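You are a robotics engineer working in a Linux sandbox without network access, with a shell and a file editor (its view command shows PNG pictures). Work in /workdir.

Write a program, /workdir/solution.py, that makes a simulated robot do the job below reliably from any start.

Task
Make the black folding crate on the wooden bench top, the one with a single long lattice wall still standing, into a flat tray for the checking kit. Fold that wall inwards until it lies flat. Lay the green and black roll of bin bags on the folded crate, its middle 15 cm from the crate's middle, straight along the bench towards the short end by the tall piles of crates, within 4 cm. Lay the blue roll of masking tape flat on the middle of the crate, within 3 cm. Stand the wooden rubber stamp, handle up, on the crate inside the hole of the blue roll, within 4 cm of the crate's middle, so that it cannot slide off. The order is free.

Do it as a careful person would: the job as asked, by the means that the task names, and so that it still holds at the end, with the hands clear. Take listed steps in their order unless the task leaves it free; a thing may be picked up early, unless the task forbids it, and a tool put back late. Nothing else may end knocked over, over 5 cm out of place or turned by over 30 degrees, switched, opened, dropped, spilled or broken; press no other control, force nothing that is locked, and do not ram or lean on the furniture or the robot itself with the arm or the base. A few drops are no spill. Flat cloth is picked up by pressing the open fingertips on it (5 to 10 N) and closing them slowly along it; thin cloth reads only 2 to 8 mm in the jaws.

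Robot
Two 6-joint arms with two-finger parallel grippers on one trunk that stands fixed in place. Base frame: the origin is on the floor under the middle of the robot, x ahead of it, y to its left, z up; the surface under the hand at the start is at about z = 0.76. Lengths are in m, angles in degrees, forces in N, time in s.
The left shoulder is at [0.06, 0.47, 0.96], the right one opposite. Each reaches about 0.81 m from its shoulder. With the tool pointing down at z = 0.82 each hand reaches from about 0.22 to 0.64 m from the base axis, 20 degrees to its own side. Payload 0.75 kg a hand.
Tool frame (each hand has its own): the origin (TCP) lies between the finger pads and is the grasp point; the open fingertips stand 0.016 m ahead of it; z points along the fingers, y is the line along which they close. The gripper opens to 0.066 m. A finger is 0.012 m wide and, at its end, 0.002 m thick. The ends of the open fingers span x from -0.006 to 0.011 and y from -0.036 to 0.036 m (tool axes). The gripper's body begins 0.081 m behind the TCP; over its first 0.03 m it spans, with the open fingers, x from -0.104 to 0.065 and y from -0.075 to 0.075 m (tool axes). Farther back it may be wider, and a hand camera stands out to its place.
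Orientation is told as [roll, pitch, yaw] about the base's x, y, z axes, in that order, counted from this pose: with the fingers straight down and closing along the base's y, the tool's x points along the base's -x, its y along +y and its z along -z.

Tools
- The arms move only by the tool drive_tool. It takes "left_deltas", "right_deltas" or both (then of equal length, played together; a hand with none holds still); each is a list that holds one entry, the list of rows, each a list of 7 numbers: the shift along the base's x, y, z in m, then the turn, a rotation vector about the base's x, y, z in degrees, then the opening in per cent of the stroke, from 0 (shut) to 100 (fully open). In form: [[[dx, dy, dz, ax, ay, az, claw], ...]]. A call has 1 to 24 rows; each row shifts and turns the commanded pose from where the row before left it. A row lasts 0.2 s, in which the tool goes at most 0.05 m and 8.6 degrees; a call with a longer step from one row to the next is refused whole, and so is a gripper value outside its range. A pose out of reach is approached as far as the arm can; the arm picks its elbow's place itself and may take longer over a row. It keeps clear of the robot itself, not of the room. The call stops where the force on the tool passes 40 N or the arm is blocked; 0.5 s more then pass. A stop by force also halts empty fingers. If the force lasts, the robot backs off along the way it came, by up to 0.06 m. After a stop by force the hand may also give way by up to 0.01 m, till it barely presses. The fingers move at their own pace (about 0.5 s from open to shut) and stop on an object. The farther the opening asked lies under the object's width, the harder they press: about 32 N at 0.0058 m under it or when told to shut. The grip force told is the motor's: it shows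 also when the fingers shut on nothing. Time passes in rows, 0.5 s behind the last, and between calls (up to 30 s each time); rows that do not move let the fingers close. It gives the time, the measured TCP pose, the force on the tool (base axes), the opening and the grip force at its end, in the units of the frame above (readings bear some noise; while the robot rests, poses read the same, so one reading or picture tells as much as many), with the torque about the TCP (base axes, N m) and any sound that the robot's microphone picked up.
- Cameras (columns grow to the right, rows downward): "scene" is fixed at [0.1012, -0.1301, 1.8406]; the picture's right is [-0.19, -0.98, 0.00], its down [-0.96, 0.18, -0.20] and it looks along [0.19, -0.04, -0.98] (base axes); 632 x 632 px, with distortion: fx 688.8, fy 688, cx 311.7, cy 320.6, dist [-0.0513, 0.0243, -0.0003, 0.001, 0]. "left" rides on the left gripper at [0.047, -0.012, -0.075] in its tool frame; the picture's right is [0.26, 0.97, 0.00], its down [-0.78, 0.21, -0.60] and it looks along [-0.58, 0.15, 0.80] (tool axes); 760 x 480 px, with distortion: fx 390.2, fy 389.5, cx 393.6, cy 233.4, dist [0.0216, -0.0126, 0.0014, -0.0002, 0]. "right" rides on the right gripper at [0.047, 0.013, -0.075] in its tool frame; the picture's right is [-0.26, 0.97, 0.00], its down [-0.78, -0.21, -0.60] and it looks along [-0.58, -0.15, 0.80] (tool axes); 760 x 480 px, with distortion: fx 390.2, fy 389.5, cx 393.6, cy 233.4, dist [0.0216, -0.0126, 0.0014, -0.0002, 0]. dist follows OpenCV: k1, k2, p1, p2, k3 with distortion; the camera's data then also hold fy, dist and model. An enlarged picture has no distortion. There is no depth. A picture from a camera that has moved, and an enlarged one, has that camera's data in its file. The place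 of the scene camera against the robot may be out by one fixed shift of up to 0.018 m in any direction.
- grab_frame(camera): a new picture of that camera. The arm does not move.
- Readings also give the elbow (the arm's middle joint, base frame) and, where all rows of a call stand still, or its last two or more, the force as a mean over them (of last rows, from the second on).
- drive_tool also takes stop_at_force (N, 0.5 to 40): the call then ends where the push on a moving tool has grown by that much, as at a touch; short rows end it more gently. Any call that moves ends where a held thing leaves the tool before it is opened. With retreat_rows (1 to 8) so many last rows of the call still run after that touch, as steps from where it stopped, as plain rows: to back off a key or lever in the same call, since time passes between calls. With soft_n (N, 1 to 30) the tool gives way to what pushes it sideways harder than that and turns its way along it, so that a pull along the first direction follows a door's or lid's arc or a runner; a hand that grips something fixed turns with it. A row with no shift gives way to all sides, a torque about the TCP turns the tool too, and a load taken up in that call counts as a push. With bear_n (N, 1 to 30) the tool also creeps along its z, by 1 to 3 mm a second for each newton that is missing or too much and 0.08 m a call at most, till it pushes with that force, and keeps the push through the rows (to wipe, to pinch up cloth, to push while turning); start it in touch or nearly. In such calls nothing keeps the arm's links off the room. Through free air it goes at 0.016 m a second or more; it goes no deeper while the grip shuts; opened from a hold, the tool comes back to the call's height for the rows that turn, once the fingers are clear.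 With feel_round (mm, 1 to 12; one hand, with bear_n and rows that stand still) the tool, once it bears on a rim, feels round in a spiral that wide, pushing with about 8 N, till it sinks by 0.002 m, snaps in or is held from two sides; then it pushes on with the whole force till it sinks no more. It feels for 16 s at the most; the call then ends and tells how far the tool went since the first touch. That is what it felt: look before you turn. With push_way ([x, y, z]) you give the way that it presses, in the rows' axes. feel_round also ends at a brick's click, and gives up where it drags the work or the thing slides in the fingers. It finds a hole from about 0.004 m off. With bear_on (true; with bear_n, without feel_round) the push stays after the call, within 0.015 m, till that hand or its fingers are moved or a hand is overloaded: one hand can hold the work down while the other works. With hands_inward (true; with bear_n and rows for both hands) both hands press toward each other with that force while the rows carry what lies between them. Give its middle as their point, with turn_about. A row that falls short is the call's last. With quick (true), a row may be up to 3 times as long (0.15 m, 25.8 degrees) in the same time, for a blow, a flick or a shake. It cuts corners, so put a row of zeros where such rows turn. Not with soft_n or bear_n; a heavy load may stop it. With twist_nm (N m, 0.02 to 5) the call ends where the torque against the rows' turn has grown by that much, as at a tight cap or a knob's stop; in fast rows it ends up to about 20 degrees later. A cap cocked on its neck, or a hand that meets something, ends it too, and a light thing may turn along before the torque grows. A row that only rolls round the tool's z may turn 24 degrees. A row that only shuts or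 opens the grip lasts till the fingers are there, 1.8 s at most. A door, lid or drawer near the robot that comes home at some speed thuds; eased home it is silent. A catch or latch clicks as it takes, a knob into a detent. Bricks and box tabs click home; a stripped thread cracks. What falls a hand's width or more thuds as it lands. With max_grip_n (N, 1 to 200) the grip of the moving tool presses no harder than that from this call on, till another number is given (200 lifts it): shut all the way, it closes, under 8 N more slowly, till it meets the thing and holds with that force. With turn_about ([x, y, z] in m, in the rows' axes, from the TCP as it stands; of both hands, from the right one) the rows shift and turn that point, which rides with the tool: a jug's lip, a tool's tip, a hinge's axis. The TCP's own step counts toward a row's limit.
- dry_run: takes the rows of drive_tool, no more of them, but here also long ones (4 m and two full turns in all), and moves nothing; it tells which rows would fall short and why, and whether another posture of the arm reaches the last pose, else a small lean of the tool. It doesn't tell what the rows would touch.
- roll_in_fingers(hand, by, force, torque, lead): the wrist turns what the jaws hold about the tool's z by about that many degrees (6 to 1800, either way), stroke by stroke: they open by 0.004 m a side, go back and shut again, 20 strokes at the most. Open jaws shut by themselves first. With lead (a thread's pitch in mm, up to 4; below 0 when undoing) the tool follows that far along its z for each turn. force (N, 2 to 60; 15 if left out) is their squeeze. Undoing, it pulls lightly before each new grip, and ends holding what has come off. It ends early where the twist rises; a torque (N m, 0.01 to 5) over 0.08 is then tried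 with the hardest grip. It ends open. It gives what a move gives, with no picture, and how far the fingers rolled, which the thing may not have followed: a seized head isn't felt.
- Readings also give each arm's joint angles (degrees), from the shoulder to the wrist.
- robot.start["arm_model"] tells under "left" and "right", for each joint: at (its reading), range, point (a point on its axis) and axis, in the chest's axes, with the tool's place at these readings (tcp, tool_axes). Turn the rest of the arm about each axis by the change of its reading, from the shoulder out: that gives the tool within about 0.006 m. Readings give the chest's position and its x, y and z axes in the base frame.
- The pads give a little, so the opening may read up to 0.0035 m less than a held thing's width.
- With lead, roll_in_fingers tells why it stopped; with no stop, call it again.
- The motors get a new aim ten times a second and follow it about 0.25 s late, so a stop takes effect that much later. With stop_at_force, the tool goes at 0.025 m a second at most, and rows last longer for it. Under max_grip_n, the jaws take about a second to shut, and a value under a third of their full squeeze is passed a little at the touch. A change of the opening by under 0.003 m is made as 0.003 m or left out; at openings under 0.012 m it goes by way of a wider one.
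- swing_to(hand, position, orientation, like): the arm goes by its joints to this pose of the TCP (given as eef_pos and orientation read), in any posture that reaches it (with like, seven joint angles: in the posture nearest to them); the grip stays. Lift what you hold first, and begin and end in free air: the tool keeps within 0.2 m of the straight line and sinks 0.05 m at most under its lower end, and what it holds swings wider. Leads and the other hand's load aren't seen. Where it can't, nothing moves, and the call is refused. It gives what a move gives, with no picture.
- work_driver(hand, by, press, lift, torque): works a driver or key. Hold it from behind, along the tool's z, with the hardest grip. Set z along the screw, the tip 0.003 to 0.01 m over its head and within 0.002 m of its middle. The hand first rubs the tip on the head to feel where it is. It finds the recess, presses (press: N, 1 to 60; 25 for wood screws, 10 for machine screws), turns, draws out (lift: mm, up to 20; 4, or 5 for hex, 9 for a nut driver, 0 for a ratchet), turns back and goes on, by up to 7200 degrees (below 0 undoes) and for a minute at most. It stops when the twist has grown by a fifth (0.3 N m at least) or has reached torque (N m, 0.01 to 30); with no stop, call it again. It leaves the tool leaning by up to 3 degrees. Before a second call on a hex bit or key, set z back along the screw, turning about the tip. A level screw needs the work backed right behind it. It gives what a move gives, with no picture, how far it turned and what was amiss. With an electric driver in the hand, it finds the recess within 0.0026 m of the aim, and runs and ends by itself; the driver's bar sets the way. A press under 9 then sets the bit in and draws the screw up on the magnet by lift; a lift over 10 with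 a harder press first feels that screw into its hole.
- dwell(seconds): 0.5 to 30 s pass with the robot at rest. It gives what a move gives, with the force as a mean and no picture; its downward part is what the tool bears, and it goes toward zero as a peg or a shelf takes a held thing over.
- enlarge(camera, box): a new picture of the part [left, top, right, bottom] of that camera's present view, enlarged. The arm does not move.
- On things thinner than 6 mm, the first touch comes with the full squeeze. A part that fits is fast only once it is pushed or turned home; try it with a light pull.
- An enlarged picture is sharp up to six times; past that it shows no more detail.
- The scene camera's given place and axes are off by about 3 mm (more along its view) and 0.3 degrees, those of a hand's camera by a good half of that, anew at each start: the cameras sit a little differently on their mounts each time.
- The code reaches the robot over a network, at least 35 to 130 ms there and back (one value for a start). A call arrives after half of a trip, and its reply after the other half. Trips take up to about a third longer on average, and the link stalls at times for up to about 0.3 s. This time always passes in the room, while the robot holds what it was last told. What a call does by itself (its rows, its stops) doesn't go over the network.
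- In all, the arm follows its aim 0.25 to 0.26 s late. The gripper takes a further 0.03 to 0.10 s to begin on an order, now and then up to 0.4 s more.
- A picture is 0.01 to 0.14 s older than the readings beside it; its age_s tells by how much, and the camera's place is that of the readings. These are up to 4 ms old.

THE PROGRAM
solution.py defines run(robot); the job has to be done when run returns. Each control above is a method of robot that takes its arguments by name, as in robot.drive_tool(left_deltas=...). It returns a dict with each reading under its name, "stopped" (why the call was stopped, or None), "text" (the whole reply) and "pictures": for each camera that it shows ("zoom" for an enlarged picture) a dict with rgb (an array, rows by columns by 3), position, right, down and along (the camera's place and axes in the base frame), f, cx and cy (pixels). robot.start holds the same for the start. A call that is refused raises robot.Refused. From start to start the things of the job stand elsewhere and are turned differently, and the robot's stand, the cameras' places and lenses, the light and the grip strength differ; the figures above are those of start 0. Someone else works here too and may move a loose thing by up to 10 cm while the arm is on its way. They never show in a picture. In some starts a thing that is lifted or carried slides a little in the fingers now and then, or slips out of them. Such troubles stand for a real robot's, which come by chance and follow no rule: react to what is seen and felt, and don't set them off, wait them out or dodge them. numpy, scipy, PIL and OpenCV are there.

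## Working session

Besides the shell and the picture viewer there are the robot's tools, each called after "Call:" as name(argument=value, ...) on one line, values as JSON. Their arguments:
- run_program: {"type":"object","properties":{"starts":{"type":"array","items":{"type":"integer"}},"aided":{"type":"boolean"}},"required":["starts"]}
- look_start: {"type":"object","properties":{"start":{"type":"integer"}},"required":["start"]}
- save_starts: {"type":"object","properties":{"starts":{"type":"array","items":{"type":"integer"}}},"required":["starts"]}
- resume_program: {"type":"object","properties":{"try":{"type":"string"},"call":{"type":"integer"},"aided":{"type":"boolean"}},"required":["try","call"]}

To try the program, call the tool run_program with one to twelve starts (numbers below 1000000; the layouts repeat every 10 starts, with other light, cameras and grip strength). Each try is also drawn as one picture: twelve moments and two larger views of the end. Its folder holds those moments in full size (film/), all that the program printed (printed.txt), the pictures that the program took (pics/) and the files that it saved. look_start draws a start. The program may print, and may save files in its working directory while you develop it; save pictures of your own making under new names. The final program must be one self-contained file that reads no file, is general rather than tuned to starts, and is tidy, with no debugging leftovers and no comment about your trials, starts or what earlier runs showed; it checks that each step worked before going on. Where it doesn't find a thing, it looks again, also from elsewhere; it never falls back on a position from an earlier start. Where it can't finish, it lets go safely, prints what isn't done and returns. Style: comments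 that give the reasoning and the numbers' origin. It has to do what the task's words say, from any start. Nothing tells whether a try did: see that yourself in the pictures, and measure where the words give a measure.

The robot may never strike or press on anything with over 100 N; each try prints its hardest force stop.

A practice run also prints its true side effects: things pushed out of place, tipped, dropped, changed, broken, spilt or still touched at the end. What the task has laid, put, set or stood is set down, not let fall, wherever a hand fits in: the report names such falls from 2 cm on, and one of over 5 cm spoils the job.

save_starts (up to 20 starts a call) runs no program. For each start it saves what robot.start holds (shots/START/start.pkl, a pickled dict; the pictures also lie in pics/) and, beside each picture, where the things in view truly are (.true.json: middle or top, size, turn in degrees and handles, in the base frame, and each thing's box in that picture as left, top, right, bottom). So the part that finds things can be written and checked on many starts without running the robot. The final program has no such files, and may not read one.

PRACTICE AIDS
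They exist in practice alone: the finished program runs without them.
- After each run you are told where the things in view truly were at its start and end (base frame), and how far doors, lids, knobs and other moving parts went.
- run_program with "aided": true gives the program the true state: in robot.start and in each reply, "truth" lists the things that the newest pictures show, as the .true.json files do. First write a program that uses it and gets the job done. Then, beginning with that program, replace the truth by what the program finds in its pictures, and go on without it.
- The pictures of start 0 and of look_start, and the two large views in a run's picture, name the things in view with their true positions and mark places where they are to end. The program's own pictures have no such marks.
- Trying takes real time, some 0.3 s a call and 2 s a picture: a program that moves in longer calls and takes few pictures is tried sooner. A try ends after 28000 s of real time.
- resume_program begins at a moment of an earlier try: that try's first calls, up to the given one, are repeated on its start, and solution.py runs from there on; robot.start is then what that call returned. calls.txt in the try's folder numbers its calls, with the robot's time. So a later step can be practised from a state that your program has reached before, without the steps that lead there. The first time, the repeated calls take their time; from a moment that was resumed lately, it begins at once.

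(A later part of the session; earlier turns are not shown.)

View /workdir/pics/m0.png

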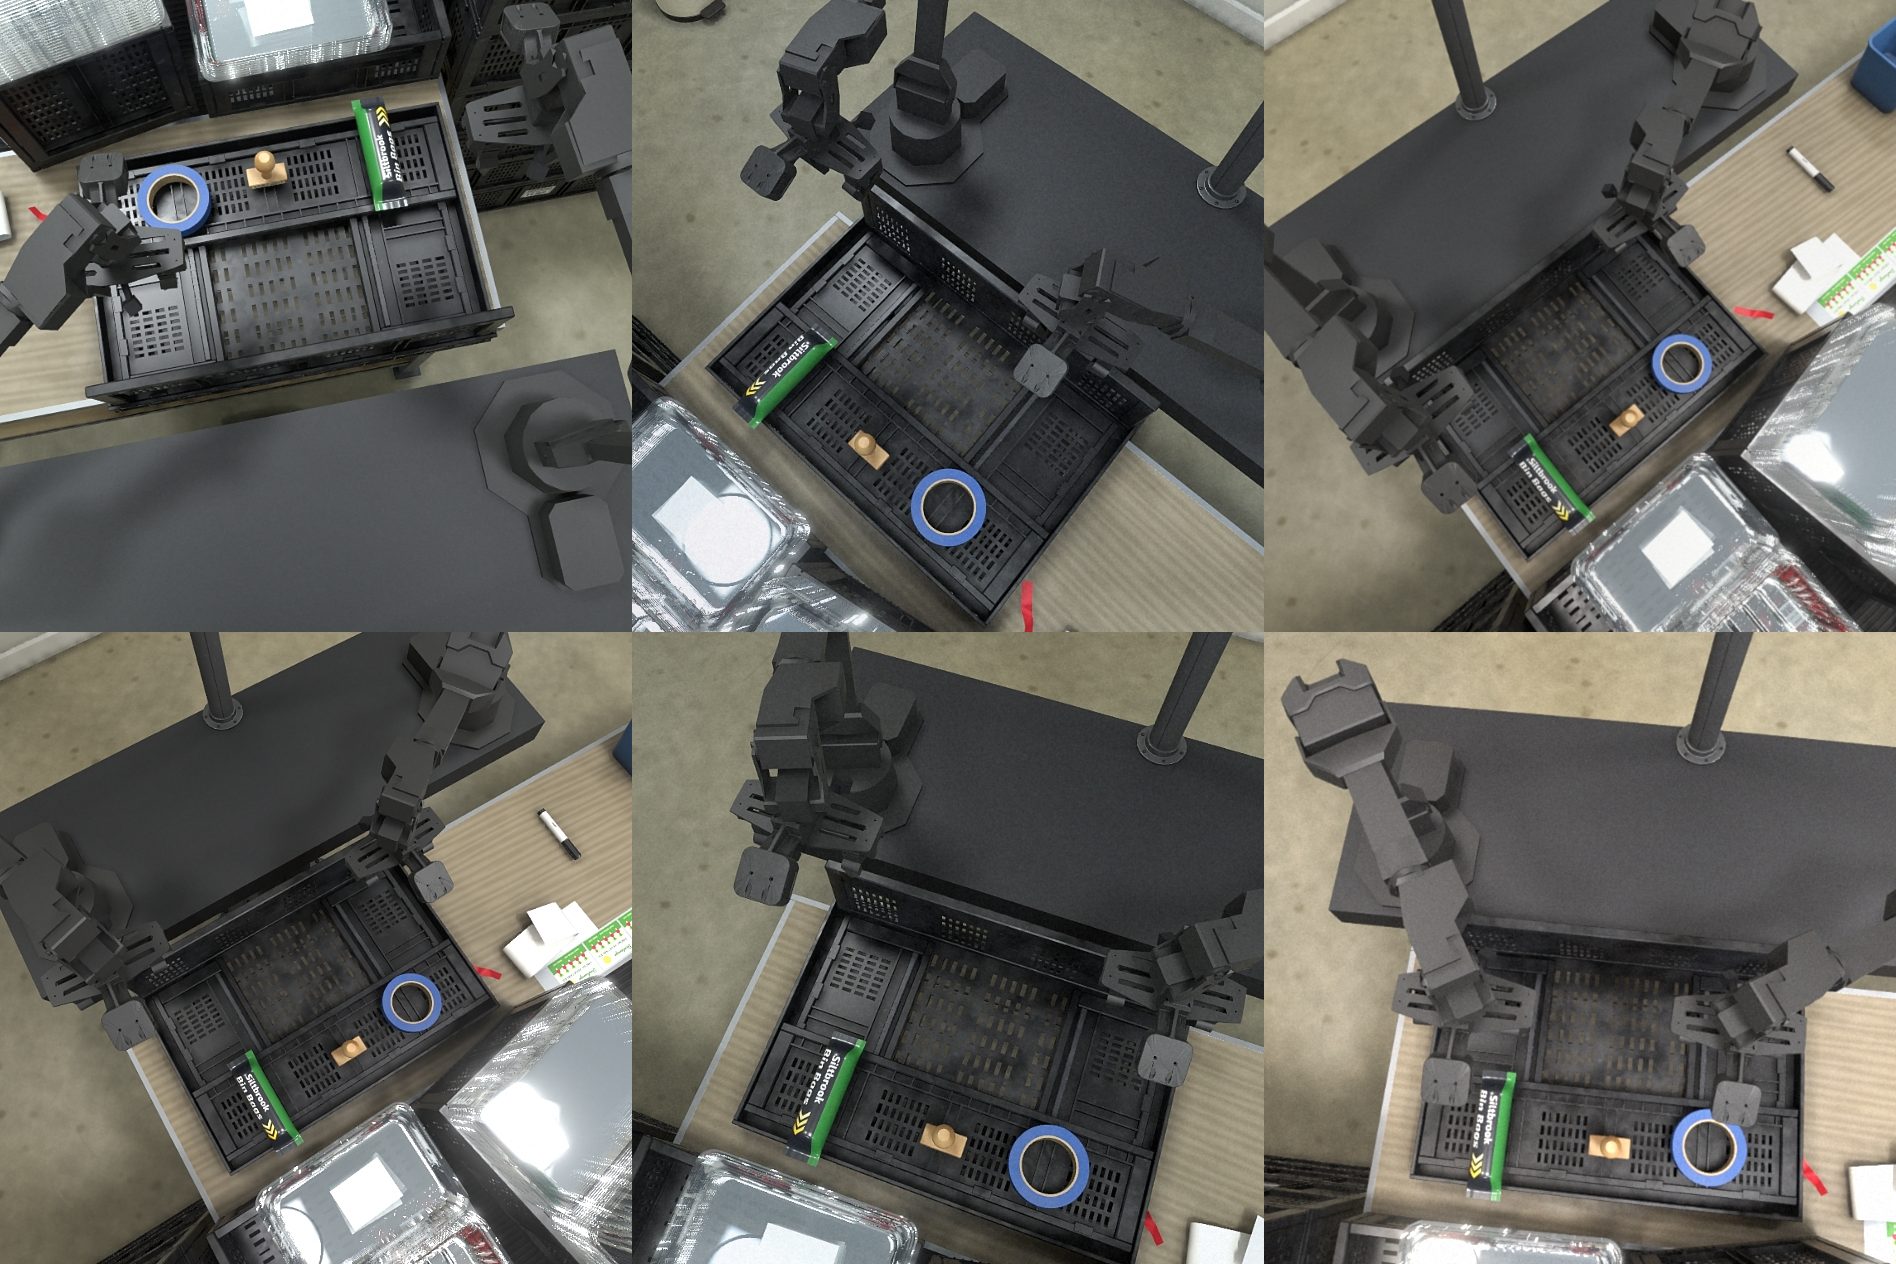

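View /workdir/pics/m1.png

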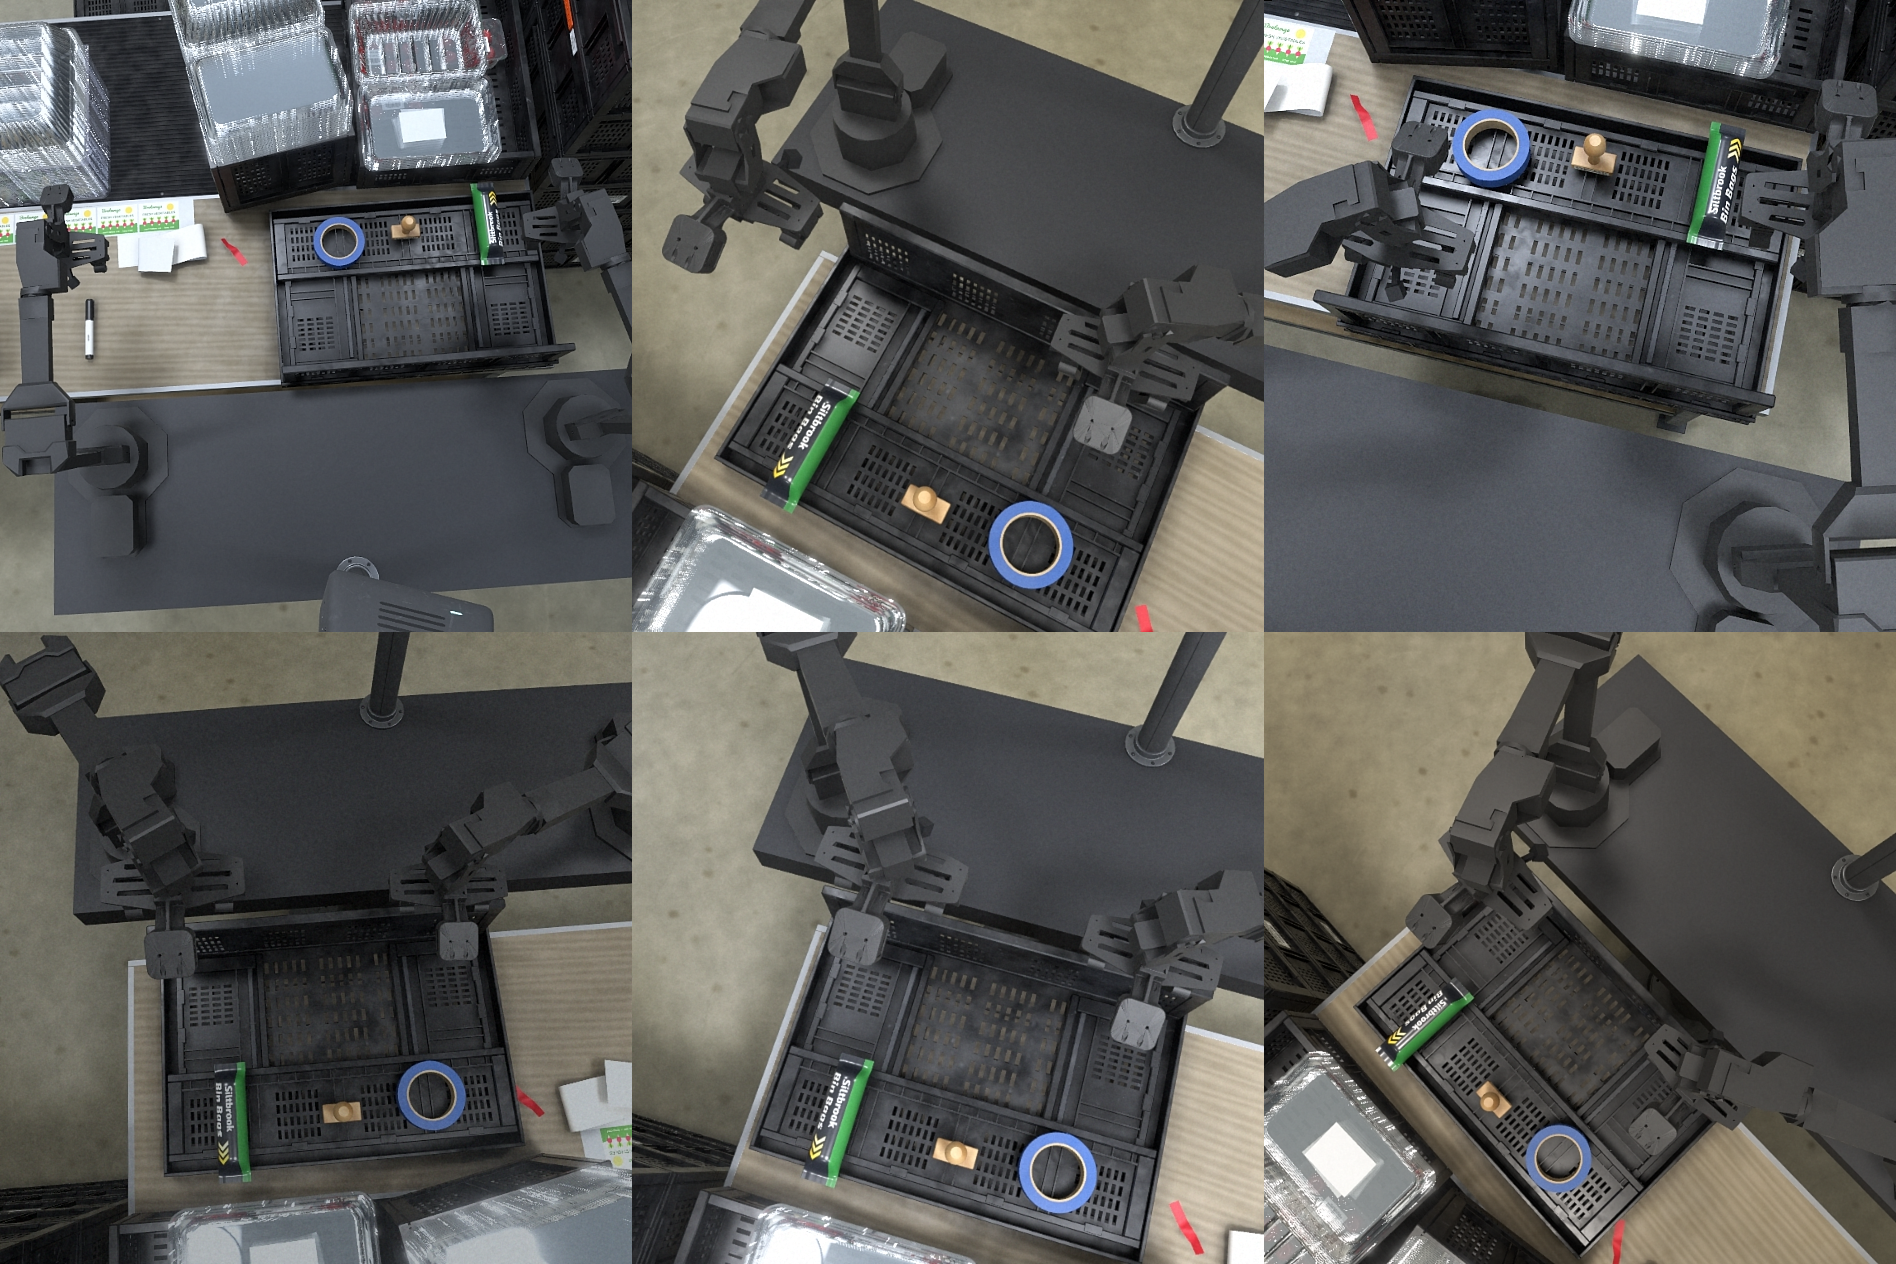

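```bash
cd /workdir; python3 -c "
import json,pickle
for s in range(20):
    d=pickle.load(open(f'shots/{s}/start.pkl','rb'))
    print('==',s,d['left_eef_pos'],d['right_eef_pos'],d['pictures']['scene']['position'],d['pictures']['scene']['along'],d['chest position'],d['arm_model']['left']['point'][1],d['arm_model']['right']['point'][1])
    seen={}
    for c in ['scene','left','right']:
        t=json.load(open(f'shots/{s}/pics/000_{c}.true.json'))
        for th in t['things']:
            seen[(th['name'],tuple(th.get('centre',th.get('top',[]))))]=th
    for k,th in seen.items():
        if th['name'] in ('release bar','end flap','clamshell lid'): continue
        print('   ',{a:b for a,b in th.items() if a in ('name','centre','size','yaw','tilt','foot_top_z','pivot','now','axis')})
"
```

```text
== 0 [0.3527, 0.0367, 1.0275] [0.3895, -0.419, 1.114] [ 0.1012 -0.1301  1.8406] [ 0.1917 -0.0368 -0.9808] [-0.0001, 0.0, 0.9602] [0.06, 0.47, 0.0] [0.06, -0.47, 0.0]
    {'name': 'side flap', 'centre': [0.247, -0.145, 0.858], 'axis': [0.0, -1.0, 0.0], 'pivot': [0.255, -0.145, 0.786], 'now': 90.0}
    {'name': 'roll of bin bags', 'centre': [0.552, -0.326, 0.829], 'size': [0.19, 0.05, 0.053], 'yaw': 0.0, 'tilt': 2, 'foot_top_z': [0.801, 0.856]}
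    {'name': 'folding crate', 'centre': [0.432, -0.145, 0.782], 'size': [0.6, 0.4, 0.044], 'yaw': -90.0, 'tilt': 0, 'foot_top_z': [0.76, 0.804]}
    {'name': 'masking tape', 'centre': [0.537, 0.005, 0.814], 'size': [0.112, 0.112, 0.025], 'yaw': -90.0, 'tilt': 0, 'foot_top_z': [0.802, 0.827]}
    {'name': 'rubber stamp', 'centre': [0.552, -0.145, 0.841], 'size': [0.062, 0.032, 0.078], 'yaw': -90.0, 'tilt': 0, 'foot_top_z': [0.802, 0.88]}
    {'name': 'side flap', 'centre': [0.537, -0.145, 0.794], 'axis': [0.0, 1.0, 0.0], 'pivot': [0.609, -0.145, 0.786], 'now': -0.0}
    {'name': 'red tape scrap', 'centre': [0.562, 0.222, 0.765]}
== 1 [0.2898, -0.0173, 1.026] [0.3227, -0.3849, 1.0847] [0.5979 0.0271 1.8038] [-0.2687 -0.2309 -0.9351] [0.0001, 0.0001, 0.9601] [0.06, 0.47, 0.0] [0.06, -0.47, 0.0]
    {'name': 'side flap', 'centre': [0.239, -0.164, 0.858], 'axis': [0.0, -1.0, 0.0], 'pivot': [0.247, -0.164, 0.786], 'now': 90.0}
    {'name': 'roll of bin bags', 'centre': [0.544, -0.345, 0.829], 'size': [0.19, 0.05, 0.053], 'yaw': 0.0, 'tilt': 2, 'foot_top_z': [0.801, 0.856]}
    {'name': 'folding crate', 'centre': [0.424, -0.164, 0.782], 'size': [0.6, 0.4, 0.044], 'yaw': -90.0, 'tilt': 0, 'foot_top_z': [0.76, 0.804]}
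    {'name': 'masking tape', 'centre': [0.529, -0.014, 0.814], 'size': [0.112, 0.112, 0.025], 'yaw': -90.0, 'tilt': 0, 'foot_top_z': [0.802, 0.827]}
    {'name': 'rubber stamp', 'centre': [0.544, -0.164, 0.841], 'size': [0.062, 0.032, 0.078], 'yaw': -90.0, 'tilt': 0, 'foot_top_z': [0.802, 0.88]}
    {'name': 'side flap', 'centre': [0.529, -0.164, 0.794], 'axis': [0.0, 1.0, 0.0], 'pivot': [0.601, -0.164, 0.786], 'now': -0.0}
    {'name': 'red tape scrap', 'centre': [0.562, 0.172, 0.765]}
== 2 [0.29, -0.005, 1.0265] [0.3582, -0.4124, 1.1233] [ 0.5215 -0.2985  1.8328] [-0.1951  0.1569 -0.9681] [-0.0001, -0.0001, 0.9599] [0.06, 0.47, 0.0] [0.06, -0.47, 0.0]
    {'name': 'side flap', 'centre': [0.208, -0.182, 0.858], 'axis': [0.01, -1.0, 0.0], 'pivot': [0.216, -0.182, 0.786], 'now': 90.0}
    {'name': 'roll of bin bags', 'centre': [0.514, -0.361, 0.829], 'size': [0.19, 0.05, 0.053], 'yaw': 0.0, 'tilt': 2, 'foot_top_z': [0.801, 0.856]}
    {'name': 'folding crate', 'centre': [0.393, -0.181, 0.782], 'size': [0.6, 0.4, 0.044], 'yaw': -90.0, 'tilt': 0, 'foot_top_z': [0.76, 0.804]}
    {'name': 'masking tape', 'centre': [0.497, -0.03, 0.814], 'size': [0.112, 0.112, 0.025], 'yaw': -90.0, 'tilt': 0, 'foot_top_z': [0.802, 0.827]}
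    {'name': 'rubber stamp', 'centre': [0.513, -0.18, 0.841], 'size': [0.062, 0.032, 0.078], 'yaw': -90.0, 'tilt': 0, 'foot_top_z': [0.802, 0.88]}
    {'name': 'side flap', 'centre': [0.498, -0.18, 0.794], 'axis': [-0.01, 1.0, 0.0], 'pivot': [0.57, -0.18, 0.786], 'now': -0.0}
    {'name': 'red tape scrap', 'centre': [0.512, 0.172, 0.765]}
    {'name': 'labelled clamshell lid', 'centre': [0.722, -0.27, 0.923], 'axis': [0.02, -1.0, 0.0], 'pivot': [0.822, -0.268, 0.939], 'now': 180.6}
    {'name': 'labelled clamshell lid', 'centre': [0.722, -0.27, 0.917], 'axis': [0.02, -1.0, 0.0], 'pivot': [0.822, -0.268, 0.933], 'now': 180.6}
    {'name': 'vegetable label', 'centre': [0.719, -0.258, 0.915], 'size': [0.093, 0.07, 0.0], 'yaw': 93.0, 'tilt': 179, 'foot_top_z': [0.915, 0.916]}
== 3 [0.3525, 0.0404, 1.0279] [0.3372, -0.3867, 1.1232] [ 0.5897 -0.2485  1.8283] [-0.2269  0.1374 -0.9642] [-0.0, -0.0, 0.96] [0.06, 0.47, 0.0] [0.06, -0.47, 0.0]
    {'name': 'side flap', 'centre': [0.255, -0.152, 0.858], 'axis': [0.0, -1.0, 0.0], 'pivot': [0.263, -0.152, 0.786], 'now': 90.0}
    {'name': 'roll of bin bags', 'centre': [0.56, -0.333, 0.829], 'size': [0.19, 0.05, 0.053], 'yaw': 0.0, 'tilt': 2, 'foot_top_z': [0.801, 0.856]}
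    {'name': 'folding crate', 'centre': [0.44, -0.152, 0.782], 'size': [0.6, 0.4, 0.044], 'yaw': -90.0, 'tilt': 0, 'foot_top_z': [0.76, 0.804]}
    {'name': 'masking tape', 'centre': [0.545, -0.002, 0.814], 'size': [0.112, 0.112, 0.025], 'yaw': -90.0, 'tilt': 0, 'foot_top_z': [0.802, 0.827]}
    {'name': 'rubber stamp', 'centre': [0.56, -0.152, 0.841], 'size': [0.062, 0.032, 0.078], 'yaw': -90.0, 'tilt': 0, 'foot_top_z': [0.802, 0.88]}
    {'name': 'side flap', 'centre': [0.545, -0.152, 0.794], 'axis': [0.0, 1.0, 0.0], 'pivot': [0.617, -0.152, 0.786], 'now': -0.0}
    {'name': 'red tape scrap', 'centre': [0.562, 0.172, 0.764]}
== 4 [0.3512, 0.0459, 1.0271] [0.3508, -0.358, 1.1379] [ 0.6667 -0.1081  1.807 ] [-0.3453 -0.1221 -0.9305] [-0.0, -0.0, 0.96] [0.06, 0.47, 0.0] [0.06, -0.47, 0.0]
    {'name': 'side flap', 'centre': [0.255, -0.139, 0.858], 'axis': [0.0, -1.0, 0.0], 'pivot': [0.263, -0.139, 0.786], 'now': 90.0}
    {'name': 'roll of bin bags', 'centre': [0.56, -0.32, 0.829], 'size': [0.19, 0.05, 0.053], 'yaw': 0.0, 'tilt': 2, 'foot_top_z': [0.801, 0.856]}
    {'name': 'folding crate', 'centre': [0.44, -0.139, 0.782], 'size': [0.6, 0.4, 0.044], 'yaw': -90.0, 'tilt': 0, 'foot_top_z': [0.76, 0.804]}
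    {'name': 'masking tape', 'centre': [0.545, 0.011, 0.815], 'size': [0.112, 0.112, 0.025], 'yaw': -90.0, 'tilt': 0, 'foot_top_z': [0.802, 0.827]}
    {'name': 'rubber stamp', 'centre': [0.56, -0.139, 0.841], 'size': [0.062, 0.032, 0.078], 'yaw': -90.0, 'tilt': 0, 'foot_top_z': [0.802, 0.88]}
    {'name': 'red tape scrap', 'centre': [0.561, 0.171, 0.766]}
    {'name': 'side flap', 'centre': [0.545, -0.139, 0.794], 'axis': [0.0, 1.0, 0.0], 'pivot': [0.617, -0.139, 0.786], 'now': -0.0}
    {'name': 'spent backing paper', 'centre': [0.575, 0.329, 0.772]}
== 5 [0.3544, 0.0195, 1.0267] [0.3693, -0.2878, 1.0706] [ 0.5164 -0.1472  1.8388] [-0.2842 -0.0305 -0.9583] [-0.0001, 0.0, 0.96] [0.06, 0.47, 0.0] [0.06, -0.47, 0.0]
    {'name': 'side flap', 'centre': [0.2, -0.1, 0.858], 'axis': [0.0, -1.0, 0.0], 'pivot': [0.208, -0.1, 0.786], 'now': 90.0}
    {'name': 'roll of bin bags', 'centre': [0.505, -0.281, 0.829], 'size': [0.19, 0.05, 0.053], 'yaw': 0.0, 'tilt': 2, 'foot_top_z': [0.801, 0.856]}
    {'name': 'folding crate', 'centre': [0.385, -0.1, 0.782], 'size': [0.6, 0.4, 0.044], 'yaw': -90.0, 'tilt': 0, 'foot_top_z': [0.76, 0.804]}
    {'name': 'masking tape', 'centre': [0.49, 0.05, 0.814], 'size': [0.112, 0.112, 0.025], 'yaw': -90.0, 'tilt': 0, 'foot_top_z': [0.802, 0.827]}
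    {'name': 'rubber stamp', 'centre': [0.505, -0.1, 0.841], 'size': [0.062, 0.032, 0.078], 'yaw': -90.0, 'tilt': 0, 'foot_top_z': [0.802, 0.88]}
    {'name': 'side flap', 'centre': [0.49, -0.1, 0.794], 'axis': [0.0, 1.0, 0.0], 'pivot': [0.562, -0.1, 0.786], 'now': -0.0}
    {'name': 'red tape scrap', 'centre': [0.512, 0.221, 0.764]}
== 6 [0.3961, 0.4705, 1.0714] [0.3877, -0.3857, 1.0764] [0.0024 0.0756 2.3118] [ 0.2115 -0.0128 -0.9773] [0.0001, 0.0001, 0.9599] [0.06, 0.47, 0.0] [0.06, -0.47, 0.0]
    {'name': 'side flap', 'centre': [0.212, -0.17, 0.858], 'axis': [0.02, -1.0, 0.0], 'pivot': [0.22, -0.17, 0.786], 'now': 90.0}
    {'name': 'roll of bin bags', 'centre': [0.52, -0.346, 0.829], 'size': [0.19, 0.05, 0.053], 'yaw': 1.0, 'tilt': 2, 'foot_top_z': [0.801, 0.856]}
    {'name': 'folding crate', 'centre': [0.397, -0.167, 0.782], 'size': [0.6, 0.4, 0.044], 'yaw': -89.0, 'tilt': 0, 'foot_top_z': [0.76, 0.804]}
    {'name': 'masking tape', 'centre': [0.499, -0.016, 0.814], 'size': [0.112, 0.112, 0.025], 'yaw': -89.0, 'tilt': 0, 'foot_top_z': [0.802, 0.827]}
    {'name': 'rubber stamp', 'centre': [0.517, -0.166, 0.841], 'size': [0.062, 0.032, 0.078], 'yaw': -89.0, 'tilt': 0, 'foot_top_z': [0.802, 0.88]}
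    {'name': 'marker pen', 'centre': [0.35, 0.55, 0.769], 'size': [0.135, 0.02, 0.018], 'yaw': 0.0, 'tilt': 0, 'foot_top_z': [0.76, 0.778]}
    {'name': 'spent backing paper', 'centre': [0.525, 0.379, 0.772]}
    {'name': 'side flap', 'centre': [0.502, -0.166, 0.794], 'axis': [-0.02, 1.0, 0.0], 'pivot': [0.574, -0.165, 0.786], 'now': -0.0}
    {'name': 'vegetable label', 'centre': [0.607, 0.49, 0.761], 'size': [0.093, 0.07, 0.0], 'yaw': -89.0, 'tilt': 0, 'foot_top_z': [0.761, 0.761]}
    {'name': 'backing paper', 'centre': [0.607, 0.502, 0.76], 'axis': [1.0, 0.02, 0.0], 'pivot': [0.606, 0.55, 0.76], 'now': 0.0}
    {'name': 'backing paper', 'centre': [0.609, 0.405, 0.76], 'axis': [1.0, 0.02, 0.0], 'pivot': [0.608, 0.453, 0.76], 'now': -0.0}
    {'name': 'vegetable label', 'centre': [0.609, 0.393, 0.761], 'size': [0.093, 0.07, 0.0], 'yaw': -89.0, 'tilt': 0, 'foot_top_z': [0.761, 0.761]}
    {'name': 'vegetable label', 'centre': [0.605, 0.587, 0.761], 'size': [0.093, 0.07, 0.0], 'yaw': -89.0, 'tilt': 0, 'foot_top_z': [0.761, 0.761]}
    {'name': 'backing paper', 'centre': [0.605, 0.599, 0.76], 'axis': [1.0, 0.02, 0.0], 'pivot': [0.604, 0.647, 0.76], 'now': 0.0}
== 7 [0.354, 0.0185, 1.0271] [0.3788, -0.4037, 1.0916] [ 0.6494 -0.0398  1.8044] [-0.332  -0.1685 -0.9281] [-0.0, -0.0002, 0.9602] [0.06, 0.47, 0.0] [0.06, -0.47, 0.0]
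    {'name': 'side flap', 'centre': [0.241, -0.127, 0.858], 'axis': [0.0, -1.0, 0.0], 'pivot': [0.249, -0.127, 0.786], 'now': 90.0}
    {'name': 'roll of bin bags', 'centre': [0.546, -0.308, 0.829], 'size': [0.19, 0.05, 0.053], 'yaw': 0.0, 'tilt': 2, 'foot_top_z': [0.801, 0.856]}
    {'name': 'folding crate', 'centre': [0.426, -0.127, 0.782], 'size': [0.6, 0.4, 0.044], 'yaw': -90.0, 'tilt': 0, 'foot_top_z': [0.76, 0.804]}
    {'name': 'masking tape', 'centre': [0.531, 0.023, 0.814], 'size': [0.112, 0.112, 0.025], 'yaw': -90.0, 'tilt': 0, 'foot_top_z': [0.802, 0.827]}
    {'name': 'rubber stamp', 'centre': [0.546, -0.127, 0.841], 'size': [0.062, 0.032, 0.078], 'yaw': -90.0, 'tilt': 0, 'foot_top_z': [0.802, 0.88]}
    {'name': 'side flap', 'centre': [0.531, -0.127, 0.794], 'axis': [0.0, 1.0, 0.0], 'pivot': [0.603, -0.127, 0.786], 'now': -0.0}
    {'name': 'red tape scrap', 'centre': [0.562, 0.222, 0.765]}
== 8 [0.2898, 0.0027, 1.0265] [0.374, -0.3929, 1.1184] [ 0.0934 -0.2233  1.8358] [ 0.2062  0.0487 -0.9773] [0.0, -0.0001, 0.9601] [0.06, 0.47, 0.0] [0.06, -0.47, 0.0]
    {'name': 'side flap', 'centre': [0.244, -0.148, 0.858], 'axis': [0.0, -1.0, 0.0], 'pivot': [0.252, -0.148, 0.786], 'now': 90.0}
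    {'name': 'roll of bin bags', 'centre': [0.549, -0.329, 0.829], 'size': [0.19, 0.05, 0.053], 'yaw': 0.0, 'tilt': 2, 'foot_top_z': [0.801, 0.856]}
    {'name': 'folding crate', 'centre': [0.429, -0.148, 0.782], 'size': [0.6, 0.4, 0.044], 'yaw': -90.0, 'tilt': 0, 'foot_top_z': [0.76, 0.804]}
    {'name': 'masking tape', 'centre': [0.534, 0.002, 0.814], 'size': [0.112, 0.112, 0.025], 'yaw': -90.0, 'tilt': 0, 'foot_top_z': [0.802, 0.827]}
    {'name': 'rubber stamp', 'centre': [0.549, -0.148, 0.841], 'size': [0.062, 0.032, 0.078], 'yaw': -90.0, 'tilt': 0, 'foot_top_z': [0.802, 0.88]}
    {'name': 'side flap', 'centre': [0.534, -0.148, 0.794], 'axis': [0.0, 1.0, 0.0], 'pivot': [0.606, -0.148, 0.786], 'now': -0.0}
    {'name': 'red tape scrap', 'centre': [0.562, 0.222, 0.765]}
== 9 [0.29, 0.001, 1.0267] [0.3093, -0.33, 1.1606] [ 0.5717 -0.1967  1.8374] [-0.2788  0.0227 -0.9601] [0.0001, -0.0001, 0.96] [0.06, 0.47, 0.0] [0.06, -0.47, 0.0]
    {'name': 'side flap', 'centre': [0.254, -0.153, 0.858], 'axis': [0.0, -1.0, 0.0], 'pivot': [0.262, -0.153, 0.786], 'now': 90.0}
    {'name': 'roll of bin bags', 'centre': [0.559, -0.334, 0.829], 'size': [0.19, 0.05, 0.053], 'yaw': 0.0, 'tilt': 2, 'foot_top_z': [0.801, 0.856]}
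    {'name': 'folding crate', 'centre': [0.439, -0.153, 0.782], 'size': [0.6, 0.4, 0.044], 'yaw': -90.0, 'tilt': 0, 'foot_top_z': [0.76, 0.804]}
    {'name': 'masking tape', 'centre': [0.544, -0.003, 0.814], 'size': [0.112, 0.112, 0.025], 'yaw': -90.0, 'tilt': 0, 'foot_top_z': [0.802, 0.827]}
    {'name': 'rubber stamp', 'centre': [0.559, -0.153, 0.841], 'size': [0.062, 0.032, 0.078], 'yaw': -90.0, 'tilt': 0, 'foot_top_z': [0.802, 0.88]}
    {'name': 'side flap', 'centre': [0.544, -0.153, 0.794], 'axis': [0.0, 1.0, 0.0], 'pivot': [0.616, -0.153, 0.786], 'now': -0.0}
    {'name': 'red tape scrap', 'centre': [0.562, 0.172, 0.764]}
== 10 [0.2901, -0.0026, 1.0525] [0.3069, -0.2847, 1.1354] [ 0.5794 -0.1578  1.8345] [-0.2894 -0.0839 -0.9535] [0.0, -0.0001, 0.96] [0.06, 0.47, 0.0] [0.06, -0.47, 0.0]
    {'name': 'side flap', 'centre': [0.247, -0.145, 0.858], 'axis': [0.0, -1.0, 0.0], 'pivot': [0.255, -0.145, 0.786], 'now': 90.0}
    {'name': 'roll of bin bags', 'centre': [0.552, -0.326, 0.829], 'size': [0.19, 0.05, 0.053], 'yaw': 0.0, 'tilt': 2, 'foot_top_z': [0.801, 0.856]}
    {'name': 'folding crate', 'centre': [0.432, -0.145, 0.782], 'size': [0.6, 0.4, 0.044], 'yaw': -90.0, 'tilt': 0, 'foot_top_z': [0.76, 0.804]}
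    {'name': 'masking tape', 'centre': [0.537, 0.005, 0.814], 'size': [0.112, 0.112, 0.025], 'yaw': -90.0, 'tilt': 0, 'foot_top_z': [0.802, 0.827]}
    {'name': 'rubber stamp', 'centre': [0.552, -0.145, 0.841], 'size': [0.062, 0.032, 0.078], 'yaw': -90.0, 'tilt': 0, 'foot_top_z': [0.802, 0.88]}
    {'name': 'side flap', 'centre': [0.537, -0.145, 0.794], 'axis': [0.0, 1.0, 0.0], 'pivot': [0.609, -0.145, 0.786], 'now': -0.0}
== 11 [0.2901, 0.0064, 1.0267] [0.309, -0.3324, 1.1348] [ 0.3896 -0.1259  1.8658] [-0.1118 -0.117  -0.9868] [-0.0, -0.0001, 0.96] [0.06, 0.47, 0.0] [0.06, -0.47, 0.0]
    {'name': 'side flap', 'centre': [0.239, -0.164, 0.858], 'axis': [0.0, -1.0, 0.0], 'pivot': [0.247, -0.164, 0.786], 'now': 90.0}
    {'name': 'roll of bin bags', 'centre': [0.544, -0.345, 0.829], 'size': [0.19, 0.05, 0.053], 'yaw': 0.0, 'tilt': 2, 'foot_top_z': [0.801, 0.856]}
    {'name': 'folding crate', 'centre': [0.424, -0.164, 0.782], 'size': [0.6, 0.4, 0.044], 'yaw': -90.0, 'tilt': 0, 'foot_top_z': [0.76, 0.804]}
    {'name': 'masking tape', 'centre': [0.529, -0.014, 0.814], 'size': [0.112, 0.112, 0.025], 'yaw': -90.0, 'tilt': 0, 'foot_top_z': [0.802, 0.827]}
    {'name': 'rubber stamp', 'centre': [0.544, -0.164, 0.841], 'size': [0.062, 0.032, 0.078], 'yaw': -90.0, 'tilt': 0, 'foot_top_z': [0.802, 0.88]}
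    {'name': 'side flap', 'centre': [0.529, -0.164, 0.794], 'axis': [0.0, 1.0, 0.0], 'pivot': [0.601, -0.164, 0.786], 'now': -0.0}
    {'name': 'red tape scrap', 'centre': [0.562, 0.172, 0.765]}
== 12 [0.3957, 0.4699, 1.0362] [0.3861, -0.448, 1.1282] [-0.0933 -0.0404  1.9222] [ 0.3216  0.0132 -0.9468] [0.0, -0.0002, 0.9598] [0.06, 0.47, 0.0] [0.06, -0.47, 0.0]
    {'name': 'side flap', 'centre': [0.209, -0.183, 0.858], 'axis': [0.01, -1.0, 0.0], 'pivot': [0.217, -0.183, 0.786], 'now': 90.0}
    {'name': 'roll of bin bags', 'centre': [0.515, -0.361, 0.829], 'size': [0.19, 0.05, 0.053], 'yaw': 0.0, 'tilt': 2, 'foot_top_z': [0.801, 0.856]}
    {'name': 'folding crate', 'centre': [0.394, -0.181, 0.782], 'size': [0.6, 0.4, 0.044], 'yaw': -90.0, 'tilt': 0, 'foot_top_z': [0.76, 0.804]}
    {'name': 'masking tape', 'centre': [0.498, -0.03, 0.814], 'size': [0.112, 0.112, 0.025], 'yaw': -90.0, 'tilt': 0, 'foot_top_z': [0.802, 0.827]}
    {'name': 'rubber stamp', 'centre': [0.514, -0.18, 0.841], 'size': [0.062, 0.032, 0.078], 'yaw': -90.0, 'tilt': 0, 'foot_top_z': [0.802, 0.88]}
    {'name': 'marker pen', 'centre': [0.35, 0.5, 0.769], 'size': [0.135, 0.02, 0.018], 'yaw': 0.0, 'tilt': 0, 'foot_top_z': [0.76, 0.778]}
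    {'name': 'spent backing paper', 'centre': [0.525, 0.329, 0.772]}
    {'name': 'backing paper', 'centre': [0.607, 0.452, 0.76], 'axis': [1.0, 0.02, 0.0], 'pivot': [0.606, 0.5, 0.76], 'now': 0.0}
    {'name': 'vegetable label', 'centre': [0.607, 0.44, 0.761], 'size': [0.093, 0.07, 0.0], 'yaw': -89.0, 'tilt': 0, 'foot_top_z': [0.761, 0.761]}
    {'name': 'vegetable label', 'centre': [0.605, 0.537, 0.761], 'size': [0.093, 0.07, 0.0], 'yaw': -89.0, 'tilt': 0, 'foot_top_z': [0.761, 0.761]}
    {'name': 'backing paper', 'centre': [0.605, 0.549, 0.76], 'axis': [1.0, 0.02, 0.0], 'pivot': [0.604, 0.597, 0.76], 'now': 0.0}
    {'name': 'backing paper', 'centre': [0.609, 0.355, 0.76], 'axis': [1.0, 0.02, 0.0], 'pivot': [0.608, 0.403, 0.76], 'now': -0.0}
    {'name': 'vegetable label', 'centre': [0.609, 0.343, 0.761], 'size': [0.093, 0.07, 0.0], 'yaw': -89.0, 'tilt': 0, 'foot_top_z': [0.761, 0.761]}
    {'name': 'vegetable label', 'centre': [0.604, 0.634, 0.761], 'size': [0.093, 0.07, 0.0], 'yaw': -89.0, 'tilt': 0, 'foot_top_z': [0.761, 0.761]}
== 13 [0.3531, 0.0294, 1.0274] [0.3727, -0.3306, 1.1245] [ 0.6817 -0.1626  1.801 ] [-0.3917 -0.0619 -0.918 ] [-0.0002, 0.0001, 0.96] [0.06, 0.47, 0.0] [0.06, -0.47, 0.0]
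    {'name': 'side flap', 'centre': [0.255, -0.152, 0.858], 'axis': [0.0, -1.0, 0.0], 'pivot': [0.263, -0.152, 0.786], 'now': 90.0}
    {'name': 'roll of bin bags', 'centre': [0.56, -0.333, 0.829], 'size': [0.19, 0.05, 0.053], 'yaw': 0.0, 'tilt': 2, 'foot_top_z': [0.801, 0.856]}
    {'name': 'folding crate', 'centre': [0.44, -0.152, 0.782], 'size': [0.6, 0.4, 0.044], 'yaw': -90.0, 'tilt': 0, 'foot_top_z': [0.76, 0.804]}
    {'name': 'masking tape', 'centre': [0.545, -0.002, 0.814], 'size': [0.112, 0.112, 0.025], 'yaw': -90.0, 'tilt': 0, 'foot_top_z': [0.802, 0.827]}
    {'name': 'rubber stamp', 'centre': [0.56, -0.152, 0.841], 'size': [0.062, 0.032, 0.078], 'yaw': -90.0, 'tilt': 0, 'foot_top_z': [0.802, 0.88]}
    {'name': 'side flap', 'centre': [0.545, -0.152, 0.794], 'axis': [0.0, 1.0, 0.0], 'pivot': [0.617, -0.152, 0.786], 'now': -0.0}
    {'name': 'red tape scrap', 'centre': [0.562, 0.171, 0.764]}
== 14 [0.3537, 0.0234, 1.0269] [0.3423, -0.3322, 1.0525] [ 0.545  -0.0231  1.8384] [-0.203  -0.1638 -0.9654] [-0.0, -0.0, 0.9599] [0.06, 0.47, 0.0] [0.06, -0.47, 0.0]
    {'name': 'side flap', 'centre': [0.255, -0.139, 0.858], 'axis': [0.0, -1.0, 0.0], 'pivot': [0.263, -0.139, 0.786], 'now': 90.0}
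    {'name': 'roll of bin bags', 'centre': [0.56, -0.32, 0.829], 'size': [0.19, 0.05, 0.053], 'yaw': 0.0, 'tilt': 2, 'foot_top_z': [0.801, 0.856]}
    {'name': 'folding crate', 'centre': [0.44, -0.139, 0.782], 'size': [0.6, 0.4, 0.044], 'yaw': -90.0, 'tilt': 0, 'foot_top_z': [0.76, 0.804]}
    {'name': 'masking tape', 'centre': [0.545, 0.011, 0.815], 'size': [0.112, 0.112, 0.025], 'yaw': -90.0, 'tilt': 0, 'foot_top_z': [0.802, 0.827]}
    {'name': 'rubber stamp', 'centre': [0.56, -0.139, 0.841], 'size': [0.062, 0.032, 0.078], 'yaw': -90.0, 'tilt': 0, 'foot_top_z': [0.802, 0.88]}
    {'name': 'side flap', 'centre': [0.545, -0.139, 0.794], 'axis': [0.0, 1.0, 0.0], 'pivot': [0.617, -0.139, 0.786], 'now': -0.0}
    {'name': 'red tape scrap', 'centre': [0.561, 0.171, 0.766]}
== 15 [0.3506, 0.0513, 1.0271] [0.3508, -0.2883, 1.1031] [0.637  0.0633 2.1583] [-0.2585 -0.1673 -0.9514] [0.0, -0.0, 0.96] [0.06, 0.47, 0.0] [0.06, -0.47, 0.0]
    {'name': 'side flap', 'centre': [0.2, -0.1, 0.858], 'axis': [0.0, -1.0, 0.0], 'pivot': [0.208, -0.1, 0.786], 'now': 90.0}
    {'name': 'roll of bin bags', 'centre': [0.505, -0.281, 0.829], 'size': [0.19, 0.05, 0.053], 'yaw': 0.0, 'tilt': 2, 'foot_top_z': [0.801, 0.856]}
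    {'name': 'folding crate', 'centre': [0.385, -0.1, 0.782], 'size': [0.6, 0.4, 0.044], 'yaw': -90.0, 'tilt': 0, 'foot_top_z': [0.76, 0.804]}
    {'name': 'masking tape', 'centre': [0.49, 0.05, 0.814], 'size': [0.112, 0.112, 0.025], 'yaw': -90.0, 'tilt': 0, 'foot_top_z': [0.802, 0.827]}
    {'name': 'rubber stamp', 'centre': [0.505, -0.1, 0.841], 'size': [0.062, 0.032, 0.078], 'yaw': -90.0, 'tilt': 0, 'foot_top_z': [0.802, 0.88]}
    {'name': 'side flap', 'centre': [0.49, -0.1, 0.794], 'axis': [0.0, 1.0, 0.0], 'pivot': [0.562, -0.1, 0.786], 'now': -0.0}
    {'name': 'red tape scrap', 'centre': [0.512, 0.221, 0.764]}
== 16 [0.2902, 0.0139, 1.0675] [0.3946, -0.4556, 1.086] [ 0.5188 -0.2652  1.8397] [-0.1911  0.1368 -0.972 ] [-0.0001, -0.0001, 0.96] [0.06, 0.47, 0.0] [0.06, -0.47, 0.0]
    {'name': 'side flap', 'centre': [0.211, -0.171, 0.858], 'axis': [0.01, -1.0, 0.0], 'pivot': [0.219, -0.171, 0.786], 'now': 90.0}
    {'name': 'roll of bin bags', 'centre': [0.518, -0.348, 0.829], 'size': [0.19, 0.05, 0.053], 'yaw': 1.0, 'tilt': 2, 'foot_top_z': [0.801, 0.856]}
    {'name': 'folding crate', 'centre': [0.396, -0.168, 0.782], 'size': [0.6, 0.4, 0.044], 'yaw': -89.0, 'tilt': 0, 'foot_top_z': [0.76, 0.804]}
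    {'name': 'masking tape', 'centre': [0.499, -0.017, 0.814], 'size': [0.112, 0.112, 0.025], 'yaw': -89.0, 'tilt': 0, 'foot_top_z': [0.802, 0.827]}
    {'name': 'rubber stamp', 'centre': [0.516, -0.167, 0.841], 'size': [0.062, 0.032, 0.078], 'yaw': -89.0, 'tilt': 0, 'foot_top_z': [0.802, 0.88]}
    {'name': 'side flap', 'centre': [0.501, -0.167, 0.794], 'axis': [-0.01, 1.0, 0.0], 'pivot': [0.573, -0.166, 0.786], 'now': -0.0}
    {'name': 'red tape scrap', 'centre': [0.512, 0.222, 0.765]}
    {'name': 'labelled clamshell lid', 'centre': [0.722, -0.22, 0.923], 'axis': [0.02, -1.0, 0.0], 'pivot': [0.822, -0.218, 0.939], 'now': 180.6}
    {'name': 'labelled clamshell lid', 'centre': [0.722, -0.22, 0.917], 'axis': [0.02, -1.0, 0.0], 'pivot': [0.822, -0.218, 0.933], 'now': 180.6}
    {'name': 'labelled clamshell lid', 'centre': [0.722, -0.22, 0.911], 'axis': [0.02, -1.0, 0.0], 'pivot': [0.822, -0.218, 0.927], 'now': 180.6}
    {'name': 'labelled clamshell lid', 'centre': [0.722, -0.22, 0.905], 'axis': [0.02, -1.0, 0.0], 'pivot': [0.822, -0.218, 0.921], 'now': 180.6}
    {'name': 'vegetable label', 'centre': [0.719, -0.208, 0.915], 'size': [0.093, 0.07, 0.0], 'yaw': 93.0, 'tilt': 179, 'foot_top_z': [0.915, 0.916]}
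== 17 [0.2871, 0.0445, 1.0868] [0.4388, -0.3813, 1.0601] [ 0.5429 -0.26    1.8331] [-0.1933  0.1639 -0.9674] [-0.0, 0.0002, 0.9601] [0.06, 0.47, 0.0] [0.06, -0.47, 0.0]
    {'name': 'side flap', 'centre': [0.241, -0.127, 0.858], 'axis': [0.0, -1.0, 0.0], 'pivot': [0.249, -0.127, 0.786], 'now': 90.0}
    {'name': 'roll of bin bags', 'centre': [0.546, -0.308, 0.829], 'size': [0.19, 0.05, 0.053], 'yaw': 0.0, 'tilt': 2, 'foot_top_z': [0.801, 0.856]}
    {'name': 'folding crate', 'centre': [0.426, -0.127, 0.782], 'size': [0.6, 0.4, 0.044], 'yaw': -90.0, 'tilt': 0, 'foot_top_z': [0.76, 0.804]}
    {'name': 'masking tape', 'centre': [0.531, 0.023, 0.814], 'size': [0.112, 0.112, 0.025], 'yaw': -90.0, 'tilt': 0, 'foot_top_z': [0.802, 0.827]}
    {'name': 'rubber stamp', 'centre': [0.546, -0.127, 0.841], 'size': [0.062, 0.032, 0.078], 'yaw': -90.0, 'tilt': 0, 'foot_top_z': [0.802, 0.88]}
    {'name': 'side flap', 'centre': [0.531, -0.127, 0.794], 'axis': [0.0, 1.0, 0.0], 'pivot': [0.603, -0.127, 0.786], 'now': -0.0}
    {'name': 'labelled clamshell lid', 'centre': [0.772, -0.22, 0.923], 'axis': [0.02, -1.0, 0.0], 'pivot': [0.872, -0.218, 0.939], 'now': 180.6}
    {'name': 'labelled clamshell lid', 'centre': [0.772, -0.22, 0.917], 'axis': [0.02, -1.0, 0.0], 'pivot': [0.872, -0.218, 0.933], 'now': 180.6}
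    {'name': 'labelled clamshell lid', 'centre': [0.772, -0.22, 0.911], 'axis': [0.02, -1.0, 0.0], 'pivot': [0.872, -0.218, 0.927], 'now': 180.6}
    {'name': 'vegetable label', 'centre': [0.769, -0.208, 0.915], 'size': [0.093, 0.07, 0.0], 'yaw': 93.0, 'tilt': 179, 'foot_top_z': [0.915, 0.916]}
    {'name': 'labelled clamshell lid', 'centre': [0.772, -0.22, 0.905], 'axis': [0.02, -1.0, 0.0], 'pivot': [0.872, -0.218, 0.921], 'now': 180.6}
    {'name': 'labelled clamshell lid', 'centre': [0.772, -0.22, 0.899], 'axis': [0.02, -1.0, 0.0], 'pivot': [0.872, -0.218, 0.915], 'now': 180.6}
== 18 [0.2897, 0.0061, 1.0263] [0.3156, -0.331, 1.08] [ 0.7905 -0.0495  2.126 ] [-0.3498 -0.1399 -0.9263] [0.0, -0.0001, 0.9599] [0.06, 0.47, 0.0] [0.06, -0.47, 0.0]
    {'name': 'side flap', 'centre': [0.244, -0.148, 0.858], 'axis': [0.0, -1.0, 0.0], 'pivot': [0.252, -0.148, 0.786], 'now': 90.0}
    {'name': 'roll of bin bags', 'centre': [0.549, -0.329, 0.829], 'size': [0.19, 0.05, 0.053], 'yaw': 0.0, 'tilt': 2, 'foot_top_z': [0.801, 0.856]}
    {'name': 'folding crate', 'centre': [0.429, -0.148, 0.782], 'size': [0.6, 0.4, 0.044], 'yaw': -90.0, 'tilt': 0, 'foot_top_z': [0.76, 0.804]}
    {'name': 'masking tape', 'centre': [0.534, 0.002, 0.814], 'size': [0.112, 0.112, 0.025], 'yaw': -90.0, 'tilt': 0, 'foot_top_z': [0.802, 0.827]}
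    {'name': 'rubber stamp', 'centre': [0.549, -0.148, 0.841], 'size': [0.062, 0.032, 0.078], 'yaw': -90.0, 'tilt': 0, 'foot_top_z': [0.802, 0.88]}
    {'name': 'side flap', 'centre': [0.534, -0.148, 0.794], 'axis': [0.0, 1.0, 0.0], 'pivot': [0.606, -0.148, 0.786], 'now': -0.0}
    {'name': 'red tape scrap', 'centre': [0.562, 0.222, 0.765]}
== 19 [0.2886, 0.0289, 1.0736] [0.3036, -0.3234, 1.1316] [ 0.3506 -0.0566  1.8647] [-0.0749 -0.1557 -0.985 ] [-0.0001, -0.0001, 0.9601] [0.06, 0.47, 0.0] [0.06, -0.47, 0.0]
    {'name': 'side flap', 'centre': [0.254, -0.153, 0.858], 'axis': [0.0, -1.0, 0.0], 'pivot': [0.262, -0.153, 0.786], 'now': 90.0}
    {'name': 'roll of bin bags', 'centre': [0.559, -0.334, 0.829], 'size': [0.19, 0.05, 0.053], 'yaw': 0.0, 'tilt': 2, 'foot_top_z': [0.801, 0.856]}
    {'name': 'folding crate', 'centre': [0.439, -0.153, 0.782], 'size': [0.6, 0.4, 0.044], 'yaw': -90.0, 'tilt': 0, 'foot_top_z': [0.76, 0.804]}
    {'name': 'masking tape', 'centre': [0.544, -0.003, 0.814], 'size': [0.112, 0.112, 0.025], 'yaw': -90.0, 'tilt': 0, 'foot_top_z': [0.802, 0.827]}
    {'name': 'rubber stamp', 'centre': [0.559, -0.153, 0.841], 'size': [0.062, 0.032, 0.078], 'yaw': -90.0, 'tilt': 0, 'foot_top_z': [0.802, 0.88]}
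    {'name': 'side flap', 'centre': [0.544, -0.153, 0.794], 'axis': [0.0, 1.0, 0.0], 'pivot': [0.616, -0.153, 0.786], 'now': -0.0}
    {'name': 'red tape scrap', 'centre': [0.562, 0.172, 0.764]}
```

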